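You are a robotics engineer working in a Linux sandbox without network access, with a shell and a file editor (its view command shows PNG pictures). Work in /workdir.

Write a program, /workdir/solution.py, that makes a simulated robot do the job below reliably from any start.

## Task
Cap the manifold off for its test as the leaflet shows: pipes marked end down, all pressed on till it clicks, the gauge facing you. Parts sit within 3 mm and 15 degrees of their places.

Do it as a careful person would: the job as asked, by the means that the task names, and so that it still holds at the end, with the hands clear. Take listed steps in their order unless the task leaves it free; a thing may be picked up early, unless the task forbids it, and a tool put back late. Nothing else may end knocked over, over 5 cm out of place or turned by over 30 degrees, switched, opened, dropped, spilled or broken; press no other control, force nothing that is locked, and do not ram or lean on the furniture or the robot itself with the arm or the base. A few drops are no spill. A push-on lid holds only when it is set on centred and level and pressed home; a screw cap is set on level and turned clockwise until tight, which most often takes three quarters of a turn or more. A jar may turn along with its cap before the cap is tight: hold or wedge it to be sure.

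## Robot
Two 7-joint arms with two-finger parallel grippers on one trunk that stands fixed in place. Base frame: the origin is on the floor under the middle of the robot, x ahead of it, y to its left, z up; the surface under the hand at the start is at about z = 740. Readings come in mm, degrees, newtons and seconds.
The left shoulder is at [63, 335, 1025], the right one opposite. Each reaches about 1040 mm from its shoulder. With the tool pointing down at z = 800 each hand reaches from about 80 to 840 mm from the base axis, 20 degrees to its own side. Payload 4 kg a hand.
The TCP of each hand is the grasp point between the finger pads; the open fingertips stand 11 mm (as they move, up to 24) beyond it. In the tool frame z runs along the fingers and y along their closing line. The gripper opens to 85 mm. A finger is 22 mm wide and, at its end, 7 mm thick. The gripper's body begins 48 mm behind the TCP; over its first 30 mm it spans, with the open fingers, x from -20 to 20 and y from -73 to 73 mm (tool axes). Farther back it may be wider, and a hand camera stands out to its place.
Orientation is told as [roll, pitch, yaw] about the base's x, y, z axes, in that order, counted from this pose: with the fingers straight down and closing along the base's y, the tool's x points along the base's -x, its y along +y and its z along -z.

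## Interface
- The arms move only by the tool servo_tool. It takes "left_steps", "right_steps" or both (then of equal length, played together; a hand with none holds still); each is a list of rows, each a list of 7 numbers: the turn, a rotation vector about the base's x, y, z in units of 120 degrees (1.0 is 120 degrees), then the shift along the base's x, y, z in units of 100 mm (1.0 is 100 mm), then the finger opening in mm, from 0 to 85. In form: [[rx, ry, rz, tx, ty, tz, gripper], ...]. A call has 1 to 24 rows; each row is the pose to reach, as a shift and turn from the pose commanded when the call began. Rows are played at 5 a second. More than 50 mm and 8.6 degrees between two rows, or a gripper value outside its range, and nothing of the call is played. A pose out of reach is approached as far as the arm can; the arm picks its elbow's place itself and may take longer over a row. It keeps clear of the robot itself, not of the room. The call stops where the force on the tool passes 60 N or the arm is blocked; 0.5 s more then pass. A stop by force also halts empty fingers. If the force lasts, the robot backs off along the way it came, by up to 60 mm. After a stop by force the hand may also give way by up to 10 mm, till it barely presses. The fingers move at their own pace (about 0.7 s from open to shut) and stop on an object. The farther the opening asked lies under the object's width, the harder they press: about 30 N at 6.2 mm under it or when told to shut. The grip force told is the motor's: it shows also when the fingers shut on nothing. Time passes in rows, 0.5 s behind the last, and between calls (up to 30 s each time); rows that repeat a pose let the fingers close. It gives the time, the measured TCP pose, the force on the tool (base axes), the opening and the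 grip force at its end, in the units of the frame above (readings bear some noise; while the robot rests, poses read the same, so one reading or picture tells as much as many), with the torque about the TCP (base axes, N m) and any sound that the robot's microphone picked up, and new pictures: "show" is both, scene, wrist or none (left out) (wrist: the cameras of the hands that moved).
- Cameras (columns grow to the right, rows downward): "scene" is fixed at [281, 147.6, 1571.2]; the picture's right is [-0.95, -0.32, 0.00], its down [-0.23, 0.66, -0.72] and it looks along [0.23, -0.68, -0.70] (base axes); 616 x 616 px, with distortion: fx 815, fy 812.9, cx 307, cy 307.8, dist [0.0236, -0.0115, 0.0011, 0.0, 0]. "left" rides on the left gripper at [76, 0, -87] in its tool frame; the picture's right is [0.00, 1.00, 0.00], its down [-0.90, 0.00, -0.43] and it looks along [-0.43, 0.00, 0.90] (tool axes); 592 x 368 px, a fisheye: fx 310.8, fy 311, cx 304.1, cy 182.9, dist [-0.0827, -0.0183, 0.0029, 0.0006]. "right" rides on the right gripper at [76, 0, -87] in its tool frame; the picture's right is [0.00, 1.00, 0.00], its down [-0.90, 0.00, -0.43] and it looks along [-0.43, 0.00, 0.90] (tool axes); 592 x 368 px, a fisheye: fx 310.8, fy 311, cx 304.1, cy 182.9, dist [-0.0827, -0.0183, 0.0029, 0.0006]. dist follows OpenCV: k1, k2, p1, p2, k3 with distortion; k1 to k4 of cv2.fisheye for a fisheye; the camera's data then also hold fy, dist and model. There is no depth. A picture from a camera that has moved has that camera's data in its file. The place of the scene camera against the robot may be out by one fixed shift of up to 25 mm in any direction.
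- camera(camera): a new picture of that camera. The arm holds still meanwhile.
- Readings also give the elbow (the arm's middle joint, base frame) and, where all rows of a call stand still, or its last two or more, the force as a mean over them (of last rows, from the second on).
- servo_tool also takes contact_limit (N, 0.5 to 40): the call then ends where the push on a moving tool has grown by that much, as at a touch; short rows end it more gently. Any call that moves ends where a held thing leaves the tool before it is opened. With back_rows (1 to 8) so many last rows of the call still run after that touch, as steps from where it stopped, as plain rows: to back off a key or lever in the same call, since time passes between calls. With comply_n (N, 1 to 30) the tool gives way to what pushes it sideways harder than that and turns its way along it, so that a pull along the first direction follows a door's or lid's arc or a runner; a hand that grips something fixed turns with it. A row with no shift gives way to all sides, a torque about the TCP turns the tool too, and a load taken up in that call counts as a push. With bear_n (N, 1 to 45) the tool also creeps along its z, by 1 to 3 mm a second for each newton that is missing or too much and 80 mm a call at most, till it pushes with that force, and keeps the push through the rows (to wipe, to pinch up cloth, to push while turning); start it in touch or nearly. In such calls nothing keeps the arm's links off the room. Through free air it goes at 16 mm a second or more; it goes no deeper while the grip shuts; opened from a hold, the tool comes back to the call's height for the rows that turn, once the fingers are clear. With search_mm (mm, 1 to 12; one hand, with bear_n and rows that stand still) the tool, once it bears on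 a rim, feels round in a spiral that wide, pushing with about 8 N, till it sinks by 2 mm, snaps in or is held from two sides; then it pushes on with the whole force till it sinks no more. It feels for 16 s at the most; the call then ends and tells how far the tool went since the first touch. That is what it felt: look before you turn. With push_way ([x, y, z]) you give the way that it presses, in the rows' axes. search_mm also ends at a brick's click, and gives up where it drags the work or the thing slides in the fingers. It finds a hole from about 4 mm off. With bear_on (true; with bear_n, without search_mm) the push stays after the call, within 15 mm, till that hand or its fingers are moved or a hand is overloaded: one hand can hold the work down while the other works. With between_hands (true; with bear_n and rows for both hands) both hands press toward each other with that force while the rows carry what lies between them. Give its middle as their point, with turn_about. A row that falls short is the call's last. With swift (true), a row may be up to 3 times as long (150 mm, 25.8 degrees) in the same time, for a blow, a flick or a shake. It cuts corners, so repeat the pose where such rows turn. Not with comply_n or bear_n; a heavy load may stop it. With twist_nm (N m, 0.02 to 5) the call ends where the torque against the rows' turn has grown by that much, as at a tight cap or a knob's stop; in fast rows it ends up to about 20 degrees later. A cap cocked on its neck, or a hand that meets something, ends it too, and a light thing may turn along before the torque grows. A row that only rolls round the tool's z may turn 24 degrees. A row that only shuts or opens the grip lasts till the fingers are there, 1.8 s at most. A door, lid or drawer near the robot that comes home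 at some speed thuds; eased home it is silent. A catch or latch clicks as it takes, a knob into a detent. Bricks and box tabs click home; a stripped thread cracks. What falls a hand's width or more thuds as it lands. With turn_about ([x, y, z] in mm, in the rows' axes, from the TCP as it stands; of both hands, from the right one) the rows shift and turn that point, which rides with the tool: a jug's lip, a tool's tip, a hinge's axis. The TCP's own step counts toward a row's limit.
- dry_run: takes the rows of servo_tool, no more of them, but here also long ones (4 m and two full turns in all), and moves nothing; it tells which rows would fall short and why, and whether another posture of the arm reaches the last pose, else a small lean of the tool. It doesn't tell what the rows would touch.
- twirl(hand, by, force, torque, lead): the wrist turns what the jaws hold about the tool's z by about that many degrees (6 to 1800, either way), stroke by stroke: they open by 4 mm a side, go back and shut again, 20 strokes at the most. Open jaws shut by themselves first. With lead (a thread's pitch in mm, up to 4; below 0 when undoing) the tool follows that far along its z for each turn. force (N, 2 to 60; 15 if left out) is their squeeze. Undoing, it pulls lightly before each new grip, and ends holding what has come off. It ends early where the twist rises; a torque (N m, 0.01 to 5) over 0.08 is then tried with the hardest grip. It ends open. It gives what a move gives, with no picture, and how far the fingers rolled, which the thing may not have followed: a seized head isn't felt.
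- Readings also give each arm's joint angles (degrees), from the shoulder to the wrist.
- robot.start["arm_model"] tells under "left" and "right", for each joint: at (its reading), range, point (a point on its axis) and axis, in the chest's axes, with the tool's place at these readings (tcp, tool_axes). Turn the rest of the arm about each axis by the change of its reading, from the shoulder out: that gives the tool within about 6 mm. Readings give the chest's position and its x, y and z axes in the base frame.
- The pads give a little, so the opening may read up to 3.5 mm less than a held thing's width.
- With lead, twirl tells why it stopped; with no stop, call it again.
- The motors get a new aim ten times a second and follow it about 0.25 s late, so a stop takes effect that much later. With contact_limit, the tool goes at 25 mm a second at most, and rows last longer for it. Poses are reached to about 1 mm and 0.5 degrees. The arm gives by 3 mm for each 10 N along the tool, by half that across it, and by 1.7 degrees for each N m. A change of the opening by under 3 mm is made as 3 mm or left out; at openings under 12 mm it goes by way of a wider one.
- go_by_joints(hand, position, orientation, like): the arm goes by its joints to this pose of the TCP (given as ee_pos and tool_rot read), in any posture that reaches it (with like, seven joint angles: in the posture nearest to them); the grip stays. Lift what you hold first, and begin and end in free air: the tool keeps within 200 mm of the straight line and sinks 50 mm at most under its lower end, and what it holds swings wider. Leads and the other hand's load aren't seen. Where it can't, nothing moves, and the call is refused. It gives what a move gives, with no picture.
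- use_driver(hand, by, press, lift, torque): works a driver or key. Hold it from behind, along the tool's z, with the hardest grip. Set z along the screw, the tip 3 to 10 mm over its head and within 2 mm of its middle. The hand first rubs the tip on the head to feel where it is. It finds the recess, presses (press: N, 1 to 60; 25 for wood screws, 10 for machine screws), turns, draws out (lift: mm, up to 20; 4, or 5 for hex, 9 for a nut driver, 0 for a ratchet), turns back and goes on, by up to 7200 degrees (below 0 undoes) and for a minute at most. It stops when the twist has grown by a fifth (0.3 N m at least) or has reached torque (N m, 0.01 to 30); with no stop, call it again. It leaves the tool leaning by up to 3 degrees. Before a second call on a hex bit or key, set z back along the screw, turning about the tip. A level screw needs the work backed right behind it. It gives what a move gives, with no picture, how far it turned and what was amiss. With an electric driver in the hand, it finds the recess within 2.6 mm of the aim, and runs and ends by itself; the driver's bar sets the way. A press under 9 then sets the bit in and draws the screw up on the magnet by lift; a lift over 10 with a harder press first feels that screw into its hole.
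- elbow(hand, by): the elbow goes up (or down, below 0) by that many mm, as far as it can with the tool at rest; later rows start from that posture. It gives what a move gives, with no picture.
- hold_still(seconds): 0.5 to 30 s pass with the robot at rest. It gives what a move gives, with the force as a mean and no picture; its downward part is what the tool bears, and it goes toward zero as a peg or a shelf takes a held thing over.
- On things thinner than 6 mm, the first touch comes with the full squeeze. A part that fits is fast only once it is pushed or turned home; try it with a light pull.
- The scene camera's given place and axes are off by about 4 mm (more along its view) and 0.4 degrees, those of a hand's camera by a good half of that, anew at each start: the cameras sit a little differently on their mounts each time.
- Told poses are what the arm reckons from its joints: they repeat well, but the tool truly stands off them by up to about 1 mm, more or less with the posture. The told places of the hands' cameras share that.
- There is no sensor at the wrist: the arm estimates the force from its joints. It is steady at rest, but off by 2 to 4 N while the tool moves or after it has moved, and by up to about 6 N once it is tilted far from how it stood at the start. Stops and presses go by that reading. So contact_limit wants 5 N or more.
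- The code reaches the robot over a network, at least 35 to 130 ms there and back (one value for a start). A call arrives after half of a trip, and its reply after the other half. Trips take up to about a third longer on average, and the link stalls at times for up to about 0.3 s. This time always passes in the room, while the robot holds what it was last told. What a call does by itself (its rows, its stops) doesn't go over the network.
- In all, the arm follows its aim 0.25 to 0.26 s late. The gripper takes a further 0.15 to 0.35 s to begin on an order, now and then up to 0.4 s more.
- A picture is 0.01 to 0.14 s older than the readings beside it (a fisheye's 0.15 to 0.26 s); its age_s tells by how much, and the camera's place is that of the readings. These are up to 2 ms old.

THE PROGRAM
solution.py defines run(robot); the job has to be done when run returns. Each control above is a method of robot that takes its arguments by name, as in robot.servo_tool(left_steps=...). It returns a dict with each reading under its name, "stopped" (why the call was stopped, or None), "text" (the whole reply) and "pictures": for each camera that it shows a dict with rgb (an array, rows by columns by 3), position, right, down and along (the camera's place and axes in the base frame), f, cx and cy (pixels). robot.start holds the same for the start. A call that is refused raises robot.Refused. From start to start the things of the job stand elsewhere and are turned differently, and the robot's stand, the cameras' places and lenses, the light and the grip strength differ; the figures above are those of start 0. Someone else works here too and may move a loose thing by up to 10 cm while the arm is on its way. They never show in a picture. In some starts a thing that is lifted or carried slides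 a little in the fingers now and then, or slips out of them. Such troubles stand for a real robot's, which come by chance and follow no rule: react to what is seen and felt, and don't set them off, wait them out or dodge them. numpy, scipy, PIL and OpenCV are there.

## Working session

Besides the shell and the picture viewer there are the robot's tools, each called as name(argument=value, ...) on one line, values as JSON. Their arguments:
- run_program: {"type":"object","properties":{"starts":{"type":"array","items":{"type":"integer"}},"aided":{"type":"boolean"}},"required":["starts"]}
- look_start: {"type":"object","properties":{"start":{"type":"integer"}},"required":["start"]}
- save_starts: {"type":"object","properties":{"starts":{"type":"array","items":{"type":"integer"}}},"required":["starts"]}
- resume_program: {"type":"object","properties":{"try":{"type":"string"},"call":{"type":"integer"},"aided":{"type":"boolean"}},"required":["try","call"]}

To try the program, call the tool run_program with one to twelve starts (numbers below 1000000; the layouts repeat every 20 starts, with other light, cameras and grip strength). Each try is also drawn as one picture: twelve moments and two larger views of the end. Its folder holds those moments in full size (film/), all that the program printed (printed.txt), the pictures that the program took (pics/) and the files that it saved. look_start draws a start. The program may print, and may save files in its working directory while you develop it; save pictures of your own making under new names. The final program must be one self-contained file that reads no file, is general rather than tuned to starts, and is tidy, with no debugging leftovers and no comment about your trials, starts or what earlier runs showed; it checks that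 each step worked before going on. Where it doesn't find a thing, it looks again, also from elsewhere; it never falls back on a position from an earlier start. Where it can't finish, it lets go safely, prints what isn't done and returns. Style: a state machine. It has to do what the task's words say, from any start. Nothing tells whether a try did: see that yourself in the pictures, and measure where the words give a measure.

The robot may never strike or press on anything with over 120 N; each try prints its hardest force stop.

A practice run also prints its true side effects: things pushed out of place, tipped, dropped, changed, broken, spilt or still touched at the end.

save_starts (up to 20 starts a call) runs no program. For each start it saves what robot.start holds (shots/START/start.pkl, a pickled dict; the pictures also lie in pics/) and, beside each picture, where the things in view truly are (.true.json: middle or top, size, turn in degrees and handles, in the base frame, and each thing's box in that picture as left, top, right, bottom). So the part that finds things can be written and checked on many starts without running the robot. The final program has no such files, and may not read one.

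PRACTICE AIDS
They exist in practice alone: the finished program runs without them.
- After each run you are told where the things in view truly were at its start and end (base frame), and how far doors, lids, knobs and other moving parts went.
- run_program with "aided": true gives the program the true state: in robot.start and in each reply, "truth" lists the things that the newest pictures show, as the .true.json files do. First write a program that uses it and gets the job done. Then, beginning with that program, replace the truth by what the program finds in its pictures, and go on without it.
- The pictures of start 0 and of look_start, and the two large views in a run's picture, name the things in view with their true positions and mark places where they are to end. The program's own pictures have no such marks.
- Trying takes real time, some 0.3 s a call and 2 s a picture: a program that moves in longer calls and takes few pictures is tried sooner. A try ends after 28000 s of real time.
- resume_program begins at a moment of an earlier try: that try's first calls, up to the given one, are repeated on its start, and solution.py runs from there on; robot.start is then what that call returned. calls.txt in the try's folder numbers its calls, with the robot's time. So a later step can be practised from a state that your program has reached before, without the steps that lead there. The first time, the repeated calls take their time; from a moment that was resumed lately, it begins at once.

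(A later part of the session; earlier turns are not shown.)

```bash
cd /workdir; ls; wc -l src/*.py; cat build.sh; cat par.sh; cat reg.py
```

```text
brief.py
build.sh
colstat.py
dev.py
devhook.py
drophook.py
drops.py
ed.py
ev.py
exp1.py
geo.py
harness.py
mont.py
mounts.pkl
par.sh
pics
reg.py
rp.py
runs
seg.sh
shots
sim.py
solution.py
sounds.py
src
start0
states.py
t1.py
t10.py
t11.py
t12.py
t13.py
t14.py
t15.py
t2.py
t3.py
t4.py
t5.py
t6.py
t7.py
t8.py
t9.py
v
vt.py
   84 src/a_geometry.py
   46 src/b_solids.py
  153 src/c_models.py
  353 src/d_vision.py
  197 src/e_world.py
  157 src/f_arm.py
  173 src/g_plan.py
  400 src/h_job.py
 1563 total
#!/bin/bash
cd /workdir; cat src/[a-y]_*.py > solution.py
[ "$1" = dev ] && cat devhook.py $2 >> solution.py
python3 -c "import ast;ast.parse(open('solution.py').read())"; wc -l solution.py
#!/bin/bash
# par.sh "cmd prefix" run... : splits the runs over two processes
cmd=$1; shift; a=(); b=(); i=0; for r in "$@"; do r=$(basename $r); if ((i++ % 2)); then a+=($r); else b+=($r); fi; done
export OMP_NUM_THREADS=1 OPENBLAS_NUM_THREADS=1
timeout 570 $cmd "${a[@]}" > /tmp/pa.txt 2>&1 & timeout 570 $cmd "${b[@]}" > /tmp/pb.txt 2>&1; wait; sort /tmp/pa.txt /tmp/pb.txt
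# regression of survey + nominal locates on recorded runs
from rp import *
NAME={'white pipe liner':'liner','push-fit stop end':'stop end'}
def layout(s):
    out={}
    for c in ('scene','right','left'):
        for t in json.load(open(f'shots/{s%20}/pics/000_{c}.true.json'))['things']:
            n=NAME.get(t['name'],t['name'].replace(' valve','').replace(' tail',''))
            if 'centre' in t and any(k in n for k in('handle','pipe','liner','stop end')): out[(n,*t['centre'])]=np.array(t['centre'])
    out[('gauge',)]=np.array([585,-765,788.])
    for x in (507,559,611,663): out[('liner',x,-334.,757.)]=np.array([x,-334,757.])
    for c,x in zip(('green','red','blue','yellow'),(507,559,611,663)): out[(c+' pipe',x,-286.,789.)]=np.array([x,-286,789.])
    return [(k[0],v) for k,v in out.items()]
def err(T,b): return min([length(b.position-c) for n,c in T if n==str(b)],default=-1)
if __name__=='__main__':
  for run in sys.argv[2:]:
    R=Replay(run); W=R.world(); W.rack.frame=None; T=layout(int(run.split('start')[1])); t=time.time()
    P=[R.pic(n) for n,s,p in R.shots if s=='SURVEY']; Q=[]
    for Ps in (P[:3],P):
        W.find(Ps,[W.rack]); W.find(Ps,W.parts)
        if all(b.frame is not None for b in W.parts): break
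    bad=[(str(b),None if b.frame is None else b.position.round().tolist()) for b in W.parts if b.frame is None or err(T,b)>4]
    msg=f'{run} views {len(Ps)} t {time.time()-t:.0f} rack {W.rack.position.round()} bad {bad}'
    if sys.argv[1]=='all':
        steps=leaflet_steps(); worst=(9,''); we=(0,'')
        for (n,s,p),nx in zip(R.shots,R.shots[1:]+[(0,'','')]):
            if s in('SEARCH',): break
            if s!='LOCATE': continue
            if nx[1]=='LOCATE' and nx[0]-n<5 or not steps or p!=steps[0].name: break
            pic_=R.pic(n); aim=pic_.point_at(pic_.ray((pic_.centre[0],60)),760); step=steps.pop(0)
            cands=[b for b in W.loose() if str(b)==p and b.frame is not None]
            if not cands: msg+=f' | {p} unknown'; break
            b=min(cands,key=lambda b:length((b.position-pic_.eye)[:2]-(24,0)))
            f=W.examine([pic_],b,False)
            if f is None: msg+=f' | {n} {p} NONE'; break
            b.frame=f; q=W.agreement([pic_],b,f).quality; worst=min(worst,(round(q,2),p)); we=max(we,(round(err(T,b),1),p))
            was={id(o):o.frame for o in W.loose()}; W.forget_moved(pic_); W.find([pic_],W.loose())
            ch=[(str(o),None if o.frame is None else round(err(T,o))) for o in W.loose() if o.frame is not was[id(o)]]
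            if ch: msg+=f' | {n} {ch}'
            b.frame=W.manifold.frame@shift(*step.place[:2],FITTINGS[b.kind].home); W.seated.append(b)
        msg+=f' | n {17-len(steps)} q {worst} err {we}'
    print(re.sub(r"np.float64|\.0\b|'",'',msg),flush=True)
```

```bash
cd /workdir; cat src/a_geometry.py src/b_solids.py src/c_models.py
```

```text
"""Caps a manifold off for its pressure test, as its leaflet shows.

The right hand fits the valve handles, pipes, liners, stop ends and the gauge, in that order.
Everything is found with the hand's camera, by laying simple solid models over its pictures.
The job is a state machine (class Job). Units are mm, degrees and newtons; poses are 4 x 4.
"""
import re
from dataclasses import dataclass
from functools import lru_cache
from itertools import chain, count, islice, product

import cv2
import numpy as np
from scipy.ndimage import map_coordinates
from scipy.optimize import least_squares
from scipy.spatial.transform import Rotation

# ---------------------------------------------------------------------------------- poses

X, Y, Z = np.eye(3)


def pose(position=(0, 0, 0), turn=(0, 0, 0)):
    """The pose with this position and rotation vector."""
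    result = np.eye(4)
    result[:3, :3] = cv2.Rodrigues(np.radians(np.asarray(turn, float)))[0]
    result[:3, 3] = position
    return result


def shift(x=0, y=0, z=0):
    return pose((x, y, z))


def turn(axis, angle):
    return pose(turn=axis * angle)


def placed(frame, position):
    """The same orientation at another position."""
    result = frame.copy()
    result[:3, 3] = position
    return result


def apply(frame, points):
    return np.asarray(points, float) @ frame[:3, :3].T + frame[:3, 3]


def inverse(frame):
    return np.linalg.inv(frame)


def turn_between(start, end):
    """The rotation vector, in base axes, that leads from one orientation to another."""
    return Rotation.from_matrix(end[:3, :3] @ start[:3, :3].T).as_rotvec(degrees=True)


def is_near(one, other, distance, angle):
    return length((one - other)[:3, 3]) < distance and length(turn_between(one, other)) < angle


def apart(one, other):
    """The level distance between two poses."""
    return length((one - other)[:2, 3])


def heading(vector):
    return np.degrees(np.arctan2(vector[1], vector[0]))


def lean(frame):
    """The angle between a frame's z axis and straight up."""
    return np.degrees(np.arccos(np.clip(frame[2, 2], -1, 1)))


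def length(vector):
    return float(np.linalg.norm(vector))


def ramp(value, low, high):
    return np.clip((value - low) / (high - low), 0, 1)


# --------------------------------------------------------------------------------- shapes

class Solid:
    """A box, or a cylinder about one of its axes, that shows one look in a picture.

    A flat solid is one that things stand on or in, and that hides nothing.
    A shaded one shows its look only while its part lies on its side.
    """

    def __init__(self, look, centre, size, axis=None, flat=False, shaded=False):
        self.look, self.axis, self.flat, self.shaded = look, axis, flat, shaded
        self.centre, self.half = np.array(centre, float), np.array(size, float) / 2
        if axis is None:
            unit = np.array([(x, y, z) for x in (-1, 0, 1) for y in (-1, 0, 1) for z in (-1, 1)])
        else:
            angles = np.linspace(0, 2 * np.pi, 20, endpoint=False)
            unit = np.array([(end, np.cos(a), np.sin(a)) for end in (-1, 1) for a in angles])
            unit = np.roll(unit, axis, axis=1)
        self.corners = self.centre + unit * self.half

    def distance(self, points):
        """The signed distance of each point from the surface."""
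        offset = np.abs(points - self.centre)
        if self.axis is None:
            outside = offset - self.half
        else:
            along, one, other = np.roll([0, 1, 2], -self.axis)
            radial = np.hypot(offset[:, one], offset[:, other]) - self.half[one]
            outside = np.column_stack([offset[:, along] - self.half[along], radial])
        return np.linalg.norm(np.maximum(outside, 0), axis=1) + np.minimum(outside.max(1), 0)


def rod(look, diameter, start, end, axis=2, at=(0, 0, 0)):
    """A cylinder that runs from start to end along an axis, through the point at."""
    centre, size = list(at), [diameter] * 3
    centre[axis], size[axis] = (start + end) / 2, abs(end - start)
    return Solid(look, centre, size, axis)


def socket(at=(0, 0, 0)):
    """The mouth of a push-fit socket; at is the middle of its top."""
    top = at[2]
    return [rod("brass", 26, top - 14, top - 2, at=at), rod("collar", 22, top - 2, top, at=at),
            rod("brass", 15.4, top - 0.9, top - 0.9, at=at)]


OUTLET_COLOURS = ("red", "yellow", "green", "blue")  # from the gauge's port on, as in the leaflet
OUTLETS = [(50, y, 78.5) for y in (56, 1, -54, -109)]  # the manifold's frame lies on the bench,
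SPINDLES = [(0, y, 71) for _, y, _ in OUTLETS]         # under its bar, with y along it
PORT = (0, 112, 77.5)
MOUTHS = np.array(OUTLETS + [PORT], float)
DIAL = (0, 0, 17)  # in the gauge's frame


def manifold_solids():
    bar = (0, 0, 42)
    joints = (-128, -82, -27, 28, 84, 128)
    solids = [rod("brass", 30, start, end, axis=1, at=bar) for start, end in zip(joints, joints[1:])]
    solids += [Solid("plate", (20.5, -2.5, 3), (110, 319, 6), flat=True),
               Solid("steel", (-25, -6, 3), (10, 66, 6), flat=True),  # the lettering
               rod("brass", 26, 42, 64, at=PORT), *socket(PORT)]
    for end in (-1, 1):
        solids += [rod("brass", 37, 128 * end, 143 * end, axis=1, at=bar),
                   Solid("steel", (0, 83 * end, 20), (26, 12, 32)), rod("steel", 35, 76 * end, 90 * end, axis=1, at=bar)]
    for outlet, spindle in zip(OUTLETS, SPINDLES):
        solids += [*socket(outlet), rod("brass", 26, 30, 64.5, at=outlet),
                   rod("brass", 20, 12, 38, axis=0, at=(0, outlet[1], 42)),
                   rod("brass", 20, 55, 61, at=spindle), rod("brass", 9, 61, 71, at=spindle)]
    return solids


def solids_of(kind, colour):
    """A thing's shape. A part's frame lies in its middle, with z up when it stands upright."""
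    if kind == "handle":
        return [Solid(colour, (0, 0, -0.25), (13.6, 13.6, 19.5)), Solid(colour, (0, 0, 3), (41, 6.2, 12))]
    if kind == "pipe":
        return [rod(colour, 15, -42.5, 42.5)]
    if kind == "liner":
        return [rod("white", 15, 10, 11.5), Solid("white", (0, 0, -0.75), (11, 11, 21.5), axis=2, shaded=True),
                rod("white", 11, -11.4, -11.4), rod("hole", 7, 11.5, 11.5), rod("hole", 7, -11.5, -11.5)]
    if kind == "stop end":
        return [rod("brass", 26, -12, 12.5), rod("brass", 22, 12.5, 14.5),
                rod("black", 22, -14.5, -12), rod(None, 15, -14.5, -14.5)]
    if kind == "gauge":  # it faces along -x
        return [rod("black", 49, -7, 12, axis=0, at=DIAL), rod(None, 50, -12, -7, axis=0, at=DIAL),
                rod("light", 43, -12, -12, axis=0, at=DIAL), rod("brass", 15, -42, -8)]
    if kind == "manifold":
        return manifold_solids()
    if kind == "socket":
        return socket()
    if kind == "rack":
        return [Solid("wood", (0, 0, 7), (200, 88, 14), flat=True)]
    if kind == "block":
        return [Solid("wood", (0, 0, 10), (40, 40, 20), flat=True)]
    raise ValueError(kind)


def rests_of(kind):
    """The ways a thing can lie still, upright first, each at all the headings that differ."""
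    def headings(tilt, span, step):
        return [turn(Z, angle) @ tilt for angle in np.arange(-span / 2, span / 2, step)]

    upright, inverted, lying = np.eye(4), turn(X, 180), turn(X, 90)
    if kind == "handle":
        return [headings(upright, 180, 15), headings(inverted, 180, 15), headings(lying, 360, 15)]
    if kind == "pipe":
        return [[upright], headings(lying, 180, 10)]
    if kind in ("liner", "stop end"):
        tilt = 85 if kind == "liner" else 90
        return [[upright], [inverted], headings(turn(X, tilt), 180, 15), headings(turn(X, -tilt), 180, 15)]
    if kind == "gauge":
        return [headings(tilt, 360, 15) for tilt in (upright, turn(Y, 90), turn(Y, -90), turn(X, 73), turn(X, -73))]
    return [headings(upright, 360 if kind == "manifold" else 180, 10)]


def attitudes_of(kind):
    """Orientations, about 30 degrees apart, among which is one near any that a part can have."""
    tilts = [turn(Z, way) @ turn(Y, tilt) for tilt in range(0, 91 if kind == "pipe" else 181, 30)
             for way in np.arange(0, 360, 30 / max(np.sin(np.radians(tilt)), 0.01))]
    return [tilt @ turn(Z, angle) for tilt in tilts for angle in range(0, {"handle": 180, "gauge": 360}.get(kind, 1), 30)]


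class Body:
    """A thing in the room: its shape, and its frame if it is known where it is."""

    def __init__(self, kind, colour=None, frame=None):
        self.kind, self.colour, self.frame = kind, colour, frame
        self.solids = solids_of(kind, colour)
        self.corners = np.vstack([solid.corners for solid in self.solids])
        self.low, self.high = self.corners.min(0), self.corners.max(0)
        self.core = np.outer(np.linspace(-1, 1, 5), Z) * max(self.high[2] - 12, 0)  # points up its middle
        self.radius = np.linalg.norm(self.corners, axis=1).max()

    def __str__(self):
        return f"{self.colour} {self.kind}" if self.colour else self.kind

    @property
    def position(self):
        return self.frame[:3, 3]

    def bottom(self, frame):
        return apply(frame, self.corners)[:, 2].min()

    def top(self, frame):
        return apply(frame, self.corners)[:, 2].max()

    def distances(self, points, limit):
        """The distance of each point from this body, up to a limit."""
        local = apply(inverse(self.frame), points)
        near = ((local > self.low - limit) & (local < self.high + limit)).all(1)
        result = np.full(len(points), float(limit))
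        if near.any():
            result[near] = np.min([solid.distance(local[near]) for solid in self.solids], axis=0).clip(max=limit)
        return result


def loft(*sections):
    """Points all over a shape given by its cross-sections (z, x from, x to, y from, y to)."""
    points = []
    for first, second in zip(sections, sections[1:]):
        spacing = 4 if first[0] > -30 else 10
        for z, x0, x1, y0, y1 in np.linspace(first, second, 2 + int(abs(first[0] - second[0]) / spacing)):
            xs, ys = (np.linspace(a, b, 2 + int(abs(b - a) / spacing)) for a, b in ((x0, x1), (y0, y1)))
            points += [(x, y, z) for x in xs for y in (y0, y1)] + [(x, y, z) for x in (x0, x1) for y in ys]
    return np.array(points)


def fingertip(opening):
    """How far the fingertips stand beyond the tool's point."""
    return np.interp(opening, (0, 30, 50, 70, 85), (24, 23.5, 21, 16.5, 11))


@lru_cache(maxsize=None)
def finger_pieces(opening):
    """The fingers at this opening as convex clouds of points, in the tool's frame."""
    tip, inner = fingertip(opening), opening / 2
    pad = loft((tip, -11, 11, inner, inner + 7), (tip - 36, -11, 11, inner, inner + 9))
    link = loft((tip - 36, -14, 14, inner + 3, inner + 12), (tip - 51, -15, 15, inner + 3, inner + 31),
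                (-70, -20, 20, 8, min(73, inner + 55)), (-90, -20, 20, 8, 66))
    return [piece * (1, side, 1) for piece in (pad, link) for side in (1, -1)]


PALM = loft((-48, -20, 20, -20, 20), (-78, -22, 22, -30, 30), (-84, -36, 36, -36, 36),
            (-150, -40, 40, -40, 40), (-300, -44, 44, -44, 44))
ATTACHMENTS = np.vstack([loft((-72, 70, 85, -20, 20), (-90, 40, 102, -20, 20), (-118, 40, 95, -20, 20)),
                         loft((-125, 40, 90, -30, 30), (-190, 40, 90, -30, 30)),
                         loft((-74, -62, -36, -20, 20), (-128, -62, -36, -20, 20))])


@lru_cache(maxsize=None)
def tip_points(opening):
    return np.array(list(product((-11, 0, 11), (-opening / 2 - 7, opening / 2 + 7), fingertip(opening) - np.array((0, 16)))))


@lru_cache(maxsize=None)
def hand_points(opening):
    return np.vstack([*finger_pieces(opening), PALM, ATTACHMENTS])
```

```bash
cd /workdir; cat src/d_vision.py
```

```text
# --------------------------------------------------------------------------------- vision

# A colour's hue, the spread of that, and how much tint it needs where it is dark.
HUES = {"red": (3, 17, 0.35), "yellow": (52, 11, 0.5), "green": (130, 52, 0.15), "blue": (222, 38, 0.25),
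        "brass": (42, 30, 0.7), "wood": (30, 10, 0.7)}
CONFUSED = {"brass": ("yellow", "wood"), "yellow": ("brass",), "wood": ("brass",), "black": ("plate",),
            "white": ("light", "steel")}
PLAIN = {"collar": "brass", "plate": "brass", "steel": "brass", "light": "black", "hole": "white"}  # only not that


def alike(look, other):
    return look not in PLAIN and (look == other or other in CONFUSED.get(look, ()))


def colour_balance(rgb):
    """The colour cast and the brightness of the grey bench, which fills most of a picture."""
    pixels = rgb[(rgb.mean(2) > 45) & (rgb.max(2) < 245)].astype(float)
    grey = pixels.mean(1, keepdims=True)
    return np.median(pixels / grey, axis=0), np.median(grey)


def fill(canvas, spots, value=1):
    hull = cv2.convexHull((np.clip(spots, -8000, 8000) * 16).astype(np.int32))
    cv2.fillConvexPoly(canvas, hull, value, shift=4)


def grown(mask, by):
    return cv2.dilate(mask.astype(np.uint8), np.ones((2 * int(by) + 1,) * 2, np.uint8)) > 0


class Picture:
    """A picture of the hand's fisheye camera, and what its pixels look like.

    mount is the camera's true pose in the frame of its told pose.
    """

    def __init__(self, data, tool, opening, balance, mount):
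        axes = Rotation.from_matrix(np.array([data["right"], data["down"], data["along"]]).T)
        self.told = pose(data["position"], axes.as_rotvec(degrees=True))
        self.camera = self.told @ mount
        self.focal = np.array([data["f"], data["fy"]])
        self.centre = np.array([data["cx"], data["cy"]])
        self.distortion = np.array([*data["dist"][::-1], 1.0])
        cast, self.brightness = balance
        self.rgb = (data["rgb"] / cast).astype(np.float32)
        self.glare = data["rgb"][..., :2].min(2) > 240
        self.looks = {}
        rows, columns = np.indices(self.rgb.shape[:2])
        lens = np.hypot(columns - self.centre[0], rows - self.centre[1]) < 0.48 * self.rgb.shape[1]
        fingers = np.zeros(lens.shape, np.uint8)
        for piece in finger_pieces(round(opening)):
            fill(fingers, self.project(apply(tool, piece[piece[:, 2] > -72])))
        self.usable = (lens & ~grown(fingers, 6)).astype(np.float32)

    @property
    def eye(self):
        return self.camera[:3, 3]

    def project(self, points):
        local = apply(inverse(self.camera), points)
        radius = np.hypot(local[..., 0], local[..., 1]) + 1e-9
        angle = np.minimum(np.arctan2(radius, local[..., 2]), 1.4)
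        bent = angle * np.polyval(self.distortion, angle ** 2)
        return local[..., :2] * (bent / radius)[..., None] * self.focal + self.centre

    def ray(self, pixel):
        offset = (np.asarray(pixel) - self.centre) / self.focal
        angle = bent = length(offset) + 1e-9
        for _ in range(15):
            angle = bent / np.polyval(self.distortion, angle ** 2)
        return self.camera[:3, :3] @ [*(offset / bent * np.sin(angle)), np.cos(angle)]

    def point_at(self, ray, height):
        return self.eye + ray * (height - self.eye[2]) / min(ray[2], -1e-3)

    def shows(self, point):
        column, row = self.project(point).round().astype(int)
        return 0 <= row < self.usable.shape[0] and 0 <= column < self.usable.shape[1] and self.usable[row, column] > 0

    def overlooks(self, point):
        """Whether the point is in view, near and well below the camera."""
        towards = point - self.eye
        return self.shows(point) and -towards[2] > 0.65 * length(towards) and length(towards) < 420

    def look(self, name):
        """For each pixel, from 0 to 1, how well it agrees with this look."""
        if name not in self.looks:
            self.looks[name] = self.classify(name).astype(np.float32)
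        return self.looks[name]

    def classify(self, name):
        high, low = self.rgb.max(2), self.rgb.min(2)
        if name in HUES:
            middle, spread, need = HUES[name]
            hue = cv2.cvtColor(self.rgb, cv2.COLOR_RGB2HSV)[..., 0]
            tint = (high - low) / ((1 - need) * high + need * self.brightness)
            match = ramp(np.abs((hue - middle + 180) % 360 - 180), 1.3 * spread, 0.7 * spread) * ramp(tint, 0.08, 0.5)
            return np.maximum(match, 0.6 * self.glare) if name == "brass" else match
        if name == "black":
            return ramp(high / self.brightness, 0.55, 0.2)
        if name == "white":
            return self.bright_specks(low) * ramp(low / (high + 1), 0.55, 0.75)
        return 1 - self.look(PLAIN[name])

    def bright_specks(self, grey):
        """How much each pixel belongs to something bright that is nowhere longer than a liner."""
        grey = np.clip(cv2.GaussianBlur(grey, (0, 0), 0.7), 0, 255).astype(np.uint8)
        half = int(17 * self.focal[0] / (self.eye[2] - BENCH))
        around = np.zeros(grey.shape, np.float32)
        for angle in np.radians(np.arange(0, 180, 15)):
            end = np.round(half * np.array([np.cos(angle), np.sin(angle)])).astype(int)
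            line = cv2.line(np.zeros((2 * half + 1,) * 2, np.uint8), (half - end).tolist(), (half + end).tolist(), 1)
            around = np.maximum(around, cv2.morphologyEx(grey, cv2.MORPH_OPEN, line))
        peak = np.maximum(cv2.dilate(grey, np.ones((half // 2 | 1,) * 2, np.uint8)), self.brightness)
        return ramp((grey - around) / np.maximum(peak - around, 0.25 * around), 0.1, 0.7)

    def patches(self, body, others, height):
        """The patches that have the body's look and size and belong to no known thing, with a ray to each."""
        for look in sorted({solid.look for solid in body.solids if solid is body.solids[0] or solid.look in HUES}):
            known = np.zeros(self.usable.shape, np.uint8)
            for other in others:
                for solid in other.solids:
                    if alike(look, solid.look):
                        fill(known, self.project(apply(other.frame, solid.corners)))
            unexplained = (self.look(look) * self.usable > 0.62) & ~grown(known, 3)
            number, labels, stats, middles = cv2.connectedComponentsWithStats(unexplained.astype(np.uint8))
            for label in range(1, number):
                pixels, ray = stats[label, cv2.CC_STAT_AREA], self.ray(middles[label])
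                area = pixels * (length(self.point_at(ray, height) - self.eye) / self.focal[0]) ** 2
                if pixels > 15 and ray[2] < -0.55 and 0.06 < area / body.radius ** 2 < 7:
                    yield labels == label, ray

    def evidence(self, body, others, height, points):
        """For each point, from 0 to 1, how much it is covered by such patches."""
        cover = np.any([0 * self.usable, *(patch for patch, _ in self.patches(body, others, height))], axis=0)
        cover = cv2.GaussianBlur(cover.astype(np.float32), (0, 0), 4)
        return map_coordinates(cover, self.project(points).T[::-1], order=0)


class Window:
    """The surroundings of a body in a picture, seen anew as by a pinhole camera aimed at it.

    Each pixel holds, for each look of the body, what is gained by covering it with that look.
    Pixels that other things hide count for nothing, and nothing is gained where the look is
    to be expected anyway. What lies below floor is hidden in a holder.
    """

    def __init__(self, picture, body, frame, others, pixel=0.3, margin=10, floor=-np.inf):
        self.picture, self.body, self.pixel, self.floor = picture, body, pixel, floor
        corners = apply(frame, body.corners)
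        ahead = corners.mean(0) - picture.eye
        self.range = length(ahead)
        across = np.cross(picture.camera[:3, 1], ahead)
        axes = np.column_stack([across, np.cross(ahead, across), ahead])
        self.axes = axes / np.linalg.norm(axes, axis=0)
        self.focal, self.origin = self.range / pixel, np.zeros(2)
        spots = self.project(corners)
        self.origin = spots.min(0) - margin / pixel
        self.size = tuple(np.minimum(np.ptp(spots, axis=0) + 2 * margin / pixel, 900).astype(int)[::-1])
        grid = np.indices(self.size)[::-1].transpose(1, 2, 0)
        self.source = picture.project(picture.eye + self.ray(grid)).astype(np.float32)
        self.looks = sorted({solid.look for solid in body.solids} - {None})
        self.main = self.looks.index(body.solids[0].look)
        hidden, *expected = self.masks(others, apply(frame, body.core))
        self.visible = self.sample(picture.usable) * ~hidden
        self.telling = [self.visible * ~mask for mask in expected]
        self.matches = [self.sample(picture.look(look)) for look in self.looks]
        self.gains = [(2 * match - 2 if look in PLAIN else np.minimum(2 * match - 1, ~mask)) * self.visible
                      for look, match, mask in zip(self.looks, self.matches, expected)]

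    def sample(self, image):
        return cv2.remap(image, self.source, None, cv2.INTER_LINEAR)

    def project(self, points):
        local = (points - self.picture.eye) @ self.axes
        return self.focal * local[..., :2] / np.maximum(local[..., 2:], 20) - self.origin

    def ray(self, spots):
        return np.append((spots + self.origin) / self.focal, np.ones_like(spots[..., :1]), -1) @ self.axes.T

    def masks(self, others, core):
        """Where other things stand before the body's core, and where they show each of its looks."""
        masks = np.zeros((1 + len(self.looks), *self.size), np.uint8)
        nearer = core + (self.picture.eye - core) / self.range
        for other in others:
            points = apply(inverse(other.frame), [*core, *nearer])
            for solid in other.solids:
                distances, stepped = solid.distance(points).reshape(2, -1)
                hides = not solid.flat and (stepped < np.maximum(distances, 0)).any()
                spots = self.project(apply(other.frame, solid.corners))
                for mask, applies in zip(masks, [hides, *(alike(look, solid.look) for look in self.looks)]):
                    if applies:
                        fill(mask, spots)
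        return [grown(mask, 2 / self.pixel) for mask in masks]

    def draw(self, frame):
        """The body at this pose: each pixel holds its look's number, counted from 1."""
        canvas = np.zeros(self.size, np.uint8)
        eye = (self.picture.eye - frame[:3, 3]) @ frame[:3, :3]
        for solid in sorted(self.body.solids, key=lambda solid: (not solid.flat, -length(solid.centre - eye))):
            corners = apply(frame, solid.corners)
            corners[:, 2] = np.maximum(corners[:, 2], self.floor)
            shows = solid.look and not (solid.shaded and abs(frame[2, 2]) > 0.8)
            fill(canvas, self.project(corners), self.looks.index(solid.look) + 1 if shows else 255)
        return canvas

    def score(self, frame):
        canvas = self.draw(frame)
        return sum(float(gain[canvas == number].sum()) for number, gain in enumerate(self.gains, 1))

    def border(self, canvas):
        return grown(canvas, 4 / self.pixel) & ~grown(canvas, 1.5 / self.pixel)

    def chart(self, frame):
        """How well the body stands out when shifted across the window, and the spot that the chart starts at."""
        canvas = self.draw(frame)
        if not canvas.any():
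            return np.zeros((1, 1), np.float32), self.project(frame[:3, 3])
        stencils = np.array([canvas == number + 1 for number in range(len(self.looks))], np.float32)
        border = self.border(canvas)
        stencils[self.main] -= 0.5 * border
        left, top, width, height = cv2.boundingRect((canvas + border).astype(np.uint8))
        scores = sum(cv2.matchTemplate(gain, stencil[top:top + height, left:left + width], cv2.TM_CCORR)
                     for gain, stencil in zip(self.gains, stencils))
        return scores - 0.5 * border.sum(), self.project(frame[:3, 3]) - (left, top)

    def slide(self, frame):
        """The pose at the same height and orientation that stands out best, and its score."""
        scores, start = self.chart(frame)
        _, score, _, best = cv2.minMaxLoc(scores)
        return placed(frame, self.picture.point_at(self.ray(start + best), frame[2, 3])), score

    def scores_at(self, frame, points):
        """How well the body, in this orientation, stands out at each of the points."""
        scores, start = self.chart(frame)
        return map_coordinates(scores, (self.project(points) - start).T[::-1], order=1, cval=-1e6)

    def tally(self, frame):
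        """For each look, the pixels drawn, telling, in view and matching; then the same round the body."""
        canvas = self.draw(frame)
        rows = []
        for index, (look, match) in enumerate(zip(self.looks, self.matches)):
            region = canvas == index + 1
            layers = (region, self.telling[index], self.visible, match * self.visible)
            rows.append([layer[region].sum() for layer in layers])
        border = self.border(canvas) * self.telling[self.main]
        return np.array(rows + [[border.sum()] * 3 + [(border * self.matches[self.main]).sum()]])


@dataclass
class Agreement:
    seen: float
    match: float
    spill: float

    @property
    def quality(self):
        return self.match - self.spill if self.seen > 0.5 else 0


def agreement(windows, frame):
    """The shares of the body that can be made out and that match, and of its border that look like it."""
    tally = sum((window.tally(frame) for window in windows), np.zeros((1, 4)))
    drawn, telling, visible, matched = tally[:-1].T
    large = visible > 0.1 * visible.sum()
    if not large.any():
        return Agreement(0, 0, 1)
    return Agreement(telling.sum() / drawn.sum(), (matched[large] / visible[large]).min(),
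                     (tally[-1, 3] + 1) / (tally[-1, 2] + 1))


SHIFTS, TURNS = np.eye(6)[:3], 2 * np.eye(6)[3:]
ON_BENCH, ANY_WAY = [SHIFTS[0], SHIFTS[1], TURNS[2]], [*SHIFTS, *TURNS]


def refine(windows, frame, ways, step=2.0):
    """Moves a pose along the given ways (shift, turn) till the body covers its looks best."""
    ways = np.array(ways, float)

    def moved(amounts):
        change = amounts @ ways
        return placed(pose(turn=change[3:]) @ frame, frame[:3, 3] + change[:3])

    def total(amounts):
        return sum(window.score(moved(amounts)) for window in windows)

    amounts = np.zeros(len(ways))
    best = total(amounts)
    for _ in range(60):
        before = amounts
        for change in np.eye(len(ways)) * step:
            for trial in (amounts + change, amounts - change):
                score = total(trial)
                if score > best:
                    best, amounts = score, trial
                    break
        if amounts is before:
            step /= 2
            if step < windows[0].pixel / 3:
                break
    return moved(amounts), best


def marked_end(pictures, frame):
    """Which end of a pipe has the dark ring: 1 for its frame's top, -1 for its bottom, 0 if unclear."""
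    def ring_depth(picture, height):
        angles = np.radians(heading(apply(inverse(frame), picture.eye)) + np.arange(-40, 41, 10))
        points = apply(frame, [[(7.5 * np.cos(a), 7.5 * np.sin(a), height + along) for a in angles]
                               for along in np.arange(-8, 8.1, 0.5)])
        if not (picture.shows(points[0, 4]) and picture.shows(points[-1, 4])):
            return 0
        spots = picture.project(points).astype(np.float32)
        profile = cv2.remap(picture.rgb.max(2), spots, None, cv2.INTER_LINEAR).mean(1)
        return 1 - profile[8:-8].min() / max(min(profile[:4].mean(), profile[-4:].mean()), 1)

    top, bottom = (max(ring_depth(picture, height) for picture in pictures) for height in (19, -19))
    return np.sign(top - bottom) if abs(top - bottom) > 0.12 else 0


def calibrate(pictures, manifold):
    """The camera's mount and the manifold's frame that best explain the sockets in the pictures."""
    mouth, sightings = Body("socket"), []
    for picture in pictures:
        for place in MOUTHS:
            frame = manifold @ shift(*place)
            if picture.overlooks(frame[:3, 3]):
                frame, _ = Window(picture, mouth, frame, [], 0.5, 8).slide(frame)
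                window = Window(picture, mouth, frame, [], 0.25, 4)
                frame, _ = refine([window], frame, SHIFTS[:2], step=1)
                found = agreement([window], frame)
                if found.seen > 0.95 and found.match > 0.5:
                    sightings.append((picture.told, place, apply(inverse(picture.camera), frame[:3, 3])))

    def unpack(values):
        return pose(values[:3], values[3:6]), manifold @ pose(values[6:9], Z * values[9])

    def misses(values):
        mount, frame = unpack(values)
        rows = []
        for told, place, seen in sightings:
            expected = apply(inverse(told @ mount) @ frame, place)
            rows.append(seen * length(expected) / length(seen) - expected)
        return np.array(rows)

    def weighed(values):
        return np.concatenate([misses(values).ravel() / 0.25, values[:3] / 2, values[3:6] / 0.25, values[8:9] / 0.15])

    if len(sightings) < 2 * len(pictures):
        return None
    values = least_squares(weighed, np.zeros(10), loss="soft_l1").x
    return unpack(values) if np.median(np.linalg.norm(misses(values), axis=1)) < 0.8 else None
```

```bash
cd /workdir; cat src/e_world.py
```

```text
# ---------------------------------------------------------------------------------- world

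BENCH = 740
HOLE_FLOOR = 6  # how far above the bench a part stands in the rack or the block
GOOD, POOR = 0.55, 0.3  # agreement between a body and its pictures
ROUND = ("pipe", "liner", "stop end")


class World:
    """What is known of the bench and the things on it."""

    def __init__(self):
        self.bench = BENCH
        self.manifold, self.rack, self.block = Body("manifold"), Body("rack"), Body("block")
        self.parts = [Body("gauge")]
        self.parts += [Body(kind, colour) for kind in ("handle", "pipe") for colour in OUTLET_COLOURS]
        self.parts += [Body(kind) for kind in ("liner", "stop end") for _ in OUTLETS]
        self.seated = []
        self.decoys = []  # (name, position) where something merely looked like a part

    def others(self, body=None):
        bodies = [self.manifold, self.rack, self.block, *self.parts]
        return [other for other in bodies if other is not body and other.frame is not None]

    def loose(self):
        return [part for part in self.parts if part not in self.seated]

    def support(self, point, body=None):
        """The height of whatever is there to stand on at this point."""
        height = self.bench
        for other in self.others(body):
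            local = apply(inverse(other.frame), point)
            for solid in other.solids:
                if solid.flat and (np.abs(local - solid.centre) < solid.half)[:2].all():
                    height = max(height, other.position[2] + 2 * solid.half[2])
        return height

    def resting(self, body, frame):
        """The same pose, raised or lowered till the body rests there."""
        level = self.support(frame[:3, 3], body)
        if lean(frame) < 10 and body.kind in ("pipe", "liner", "gauge"):
            level = min(level, self.bench + HOLE_FLOOR)
        return shift(z=level - body.bottom(frame)) @ frame

    def window(self, picture, body, frame, pixel=0.3, margin=10):
        floor = self.support(frame[:3, 3], body) if lean(frame) < 10 else -np.inf
        return Window(picture, body, frame, self.others(body), pixel, margin, floor)

    def agreement(self, pictures, body, frame):
        return agreement([self.window(picture, body, frame, 0.5, 6) for picture in pictures], frame)

    def guesses(self, picture, body, ray, any_way):
        """For each way of resting, the pose near this ray that the picture favours; the best first."""
        def on_ray(frame):
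            frame = self.resting(body, placed(frame, picture.point_at(ray, self.bench + 10)))
            return self.resting(body, placed(frame, picture.point_at(ray, frame[2, 3])))

        pixel = np.clip(body.radius / 40, 0.7, 3)
        window = self.window(picture, body, on_ray(np.eye(4)), pixel, body.radius + 10)
        best = [max((window.slide(on_ray(frame)) for frame in headings), key=lambda found: found[1])
                for headings in rests_of(body.kind)[:None if any_way else 1]]
        return [self.resting(body, frame) for frame, _ in sorted(best, key=lambda found: -found[1])]

    def sightings(self, picture, body, any_way=False):
        """The poses in which the picture seems to show this body, each after its quality."""
        for _, ray in picture.patches(body, self.others(body), self.bench + 10):
            frame = self.guesses(picture, body, ray, any_way)[0]
            window = self.window(picture, body, frame, np.clip(body.radius / 60, 0.5, 2), 8)
            frame, _ = refine([window], frame, ON_BENCH)
            if self.plausible(picture, body, frame[:3, 3], any_way):
                yield agreement([window], frame).quality, frame

    def seek(self, picture, body, any_way=False, least=GOOD):
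        """The pose where the picture shows this body best, or None."""
        return max([(least, None), *self.sightings(picture, body, any_way)], key=lambda found: found[0])[1]

    def is_decoy(self, body, point):
        return any(name == str(body) and length((point - decoy)[:2]) < 20 for name, decoy in self.decoys)

    def plausible(self, picture, body, point, anywhere):
        """Whether the body can be at this point; unless it has strayed, it is with the rest of the kit."""
        if self.is_decoy(body, point):
            return False
        if body is self.manifold:
            return True
        if not picture.overlooks(point) or self.ground(point) > self.bench + 60:
            return False
        if body.kind in ("pipe", "liner"):
            return anywhere or self.support(point) > self.bench + HOLE_FLOOR
        return anywhere or length(point - self.manifold.position) < 330

    def forget_moved(self, picture):
        for part in self.loose():
            if part.frame is not None and picture.overlooks(part.position):
                found = self.agreement([picture], part, part.frame)
                if found.seen > 0.7 and found.match < POOR:
                    part.frame = None

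    def find(self, pictures, bodies):
        """Finds those of the bodies that are missing.

        Brass, wood and yellow look alike, so what fits all the pictures best is settled first.
        """
        def quality(body, frame):
            views = [picture for picture in pictures if picture.overlooks(frame[:3, 3])]
            return self.agreement(views, body, frame).quality

        missing = {str(body): body for body in bodies if body.frame is None}
        found = [(body, frame) for body, picture in product(missing.values(), pictures)
                 for first_look, frame in self.sightings(picture, body) if first_look > POOR]
        for sample, frame in sorted(found, key=lambda each: -quality(*each)):
            body = next((body for body in bodies if body.frame is None and str(body) == str(sample)), None)
            if body and quality(body, frame) > GOOD:
                body.frame = frame
                if body.kind == "gauge" and self.block.frame is None:
                    self.add_block(pictures, body)

    def add_block(self, pictures, gauge):
        """The gauge starts out in a block."""
        views = [picture for picture in pictures if picture.overlooks(gauge.position)]
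        gauge.frame, _ = self.fit(views, gauge, shift(z=HOLE_FLOOR) @ gauge.frame, ON_BENCH)
        self.block.frame = placed(self.manifold.frame, (*gauge.position[:2], self.bench))

    def fit(self, pictures, body, frame, ways):
        """The pose near this one that explains the pictures best, and its score."""
        return refine([self.window(picture, body, frame) for picture in pictures], frame, ways)

    def examine(self, pictures, body, any_way):
        """The body's pose from close pictures, the first from above; None if it is not there."""
        ray = body.position - pictures[0].eye
        fits = [self.fit(pictures, body, guess, ON_BENCH) for guess in self.guesses(pictures[0], body, ray, any_way)]
        frame, score = max(fits, key=lambda fit: fit[1])
        for start in [frame, body.frame, *self.lodgings(pictures, body)] if any_way else []:
            free, _ = self.fit(pictures, body, start, ANY_WAY)
            free, free_score = self.fit(pictures, body, free, ANY_WAY)
            if free_score - 0.1 * abs(free_score) > score and self.is_borne(body, free):
                frame, score = free, free_score - 0.1 * abs(free_score)
        if body.kind in ROUND and lean(frame) < 1:
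            frame = shift(*frame[:3, 3])
        found = self.agreement(pictures, body, frame)
        return frame if (found.seen > 0.25 and found.match - found.spill > POOR if any_way else found.quality > GOOD) else None

    def gaps(self, points, without, limit):
        return np.minimum(self.clearances(points, without, limit), points[:, 2] - self.bench)

    def is_borne(self, body, frame):
        """Whether the body, in this pose, lies on something."""
        points = apply(frame, np.vstack([body.corners * (1, 1, share) for share in np.linspace(0, 1, 6)]))
        return self.gaps(points, body, 10).min() < 4 and body.bottom(frame) > self.bench - 4

    def lodgings(self, pictures, body):
        """Likely poses of a part that may have come to rest on anything, any way up."""
        span = np.arange(-90, 91, 4)
        points = np.array(list(product(span, span, range(4, 160, 4)))) + (*body.position[:2], self.bench)
        gaps = self.gaps(points, body, body.radius)
        points = points[(gaps > 0) & (gaps < body.radius)]
        evidence = sum(picture.evidence(body, self.others(body), self.bench + 20, points) for picture in pictures)
        fits = []
        for _ in range(4):
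            peak = points[evidence.argmax()]
            near = np.linalg.norm(points - peak, axis=1) < body.radius
            evidence[near] = 0
            fits += self.best_attitudes(pictures, body, peak, points[near])
        return [frame for frame, _ in sorted(fits, key=lambda fit: -fit[1])[:4]]

    def best_attitudes(self, pictures, body, middle, points):
        """Rough fits of the body, at any of the points round a middle."""
        pixel = body.radius / 30
        windows = [self.window(picture, body, shift(*middle), pixel, 2 * body.radius) for picture in pictures]
        found = []
        for attitude in attitudes_of(body.kind):
            scores = sum(window.scores_at(placed(attitude, middle), points) for window in windows)
            found.append((placed(attitude, points[scores.argmax()]), scores.max()))
        return [refine(windows, frame, ANY_WAY) for frame, _ in sorted(found, key=lambda fit: -fit[1])[:5]]

    def ground(self, points):
        """The height of the bench under each point, with the leaflet that leans behind the manifold."""
        x, y, _ = apply(inverse(self.manifold.frame), points).T
        return self.bench + np.where(y > -300, np.clip(1.7 * (x - 112), 0, 265), 0) + 500 * (y < -540)

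    def clearances(self, points, without, limit=10):
        """The distance of each point from the things on the bench, up to a limit."""
        return np.min([body.distances(points, limit) for body in self.others(without)], axis=0)

    def headroom(self, clouds):
        """For each cloud of points, how far it must rise to pass well over everything."""
        corners = [apply(body.frame, solid.corners) for body in self.others() for solid in body.solids]
        low, high = np.array([(each.min(0) - 12, each.max(0) + 12) for each in corners]).transpose(1, 0, 2)
        rises = []
        for points in clouds:
            over = ((points[:, None, :2] > low[:, :2]) & (points[:, None, :2] < high[:, :2])).all(2)
            unknown = np.linalg.norm((points - self.manifold.position)[:, :2], axis=1) > 380
            level = np.maximum(np.where(over, high[:, 2], 0).max(1), self.ground(points) + np.where(unknown, 110, 35))
            rises.append((level + 6 - points[:, 2]).max())
        return np.array(rises)
```

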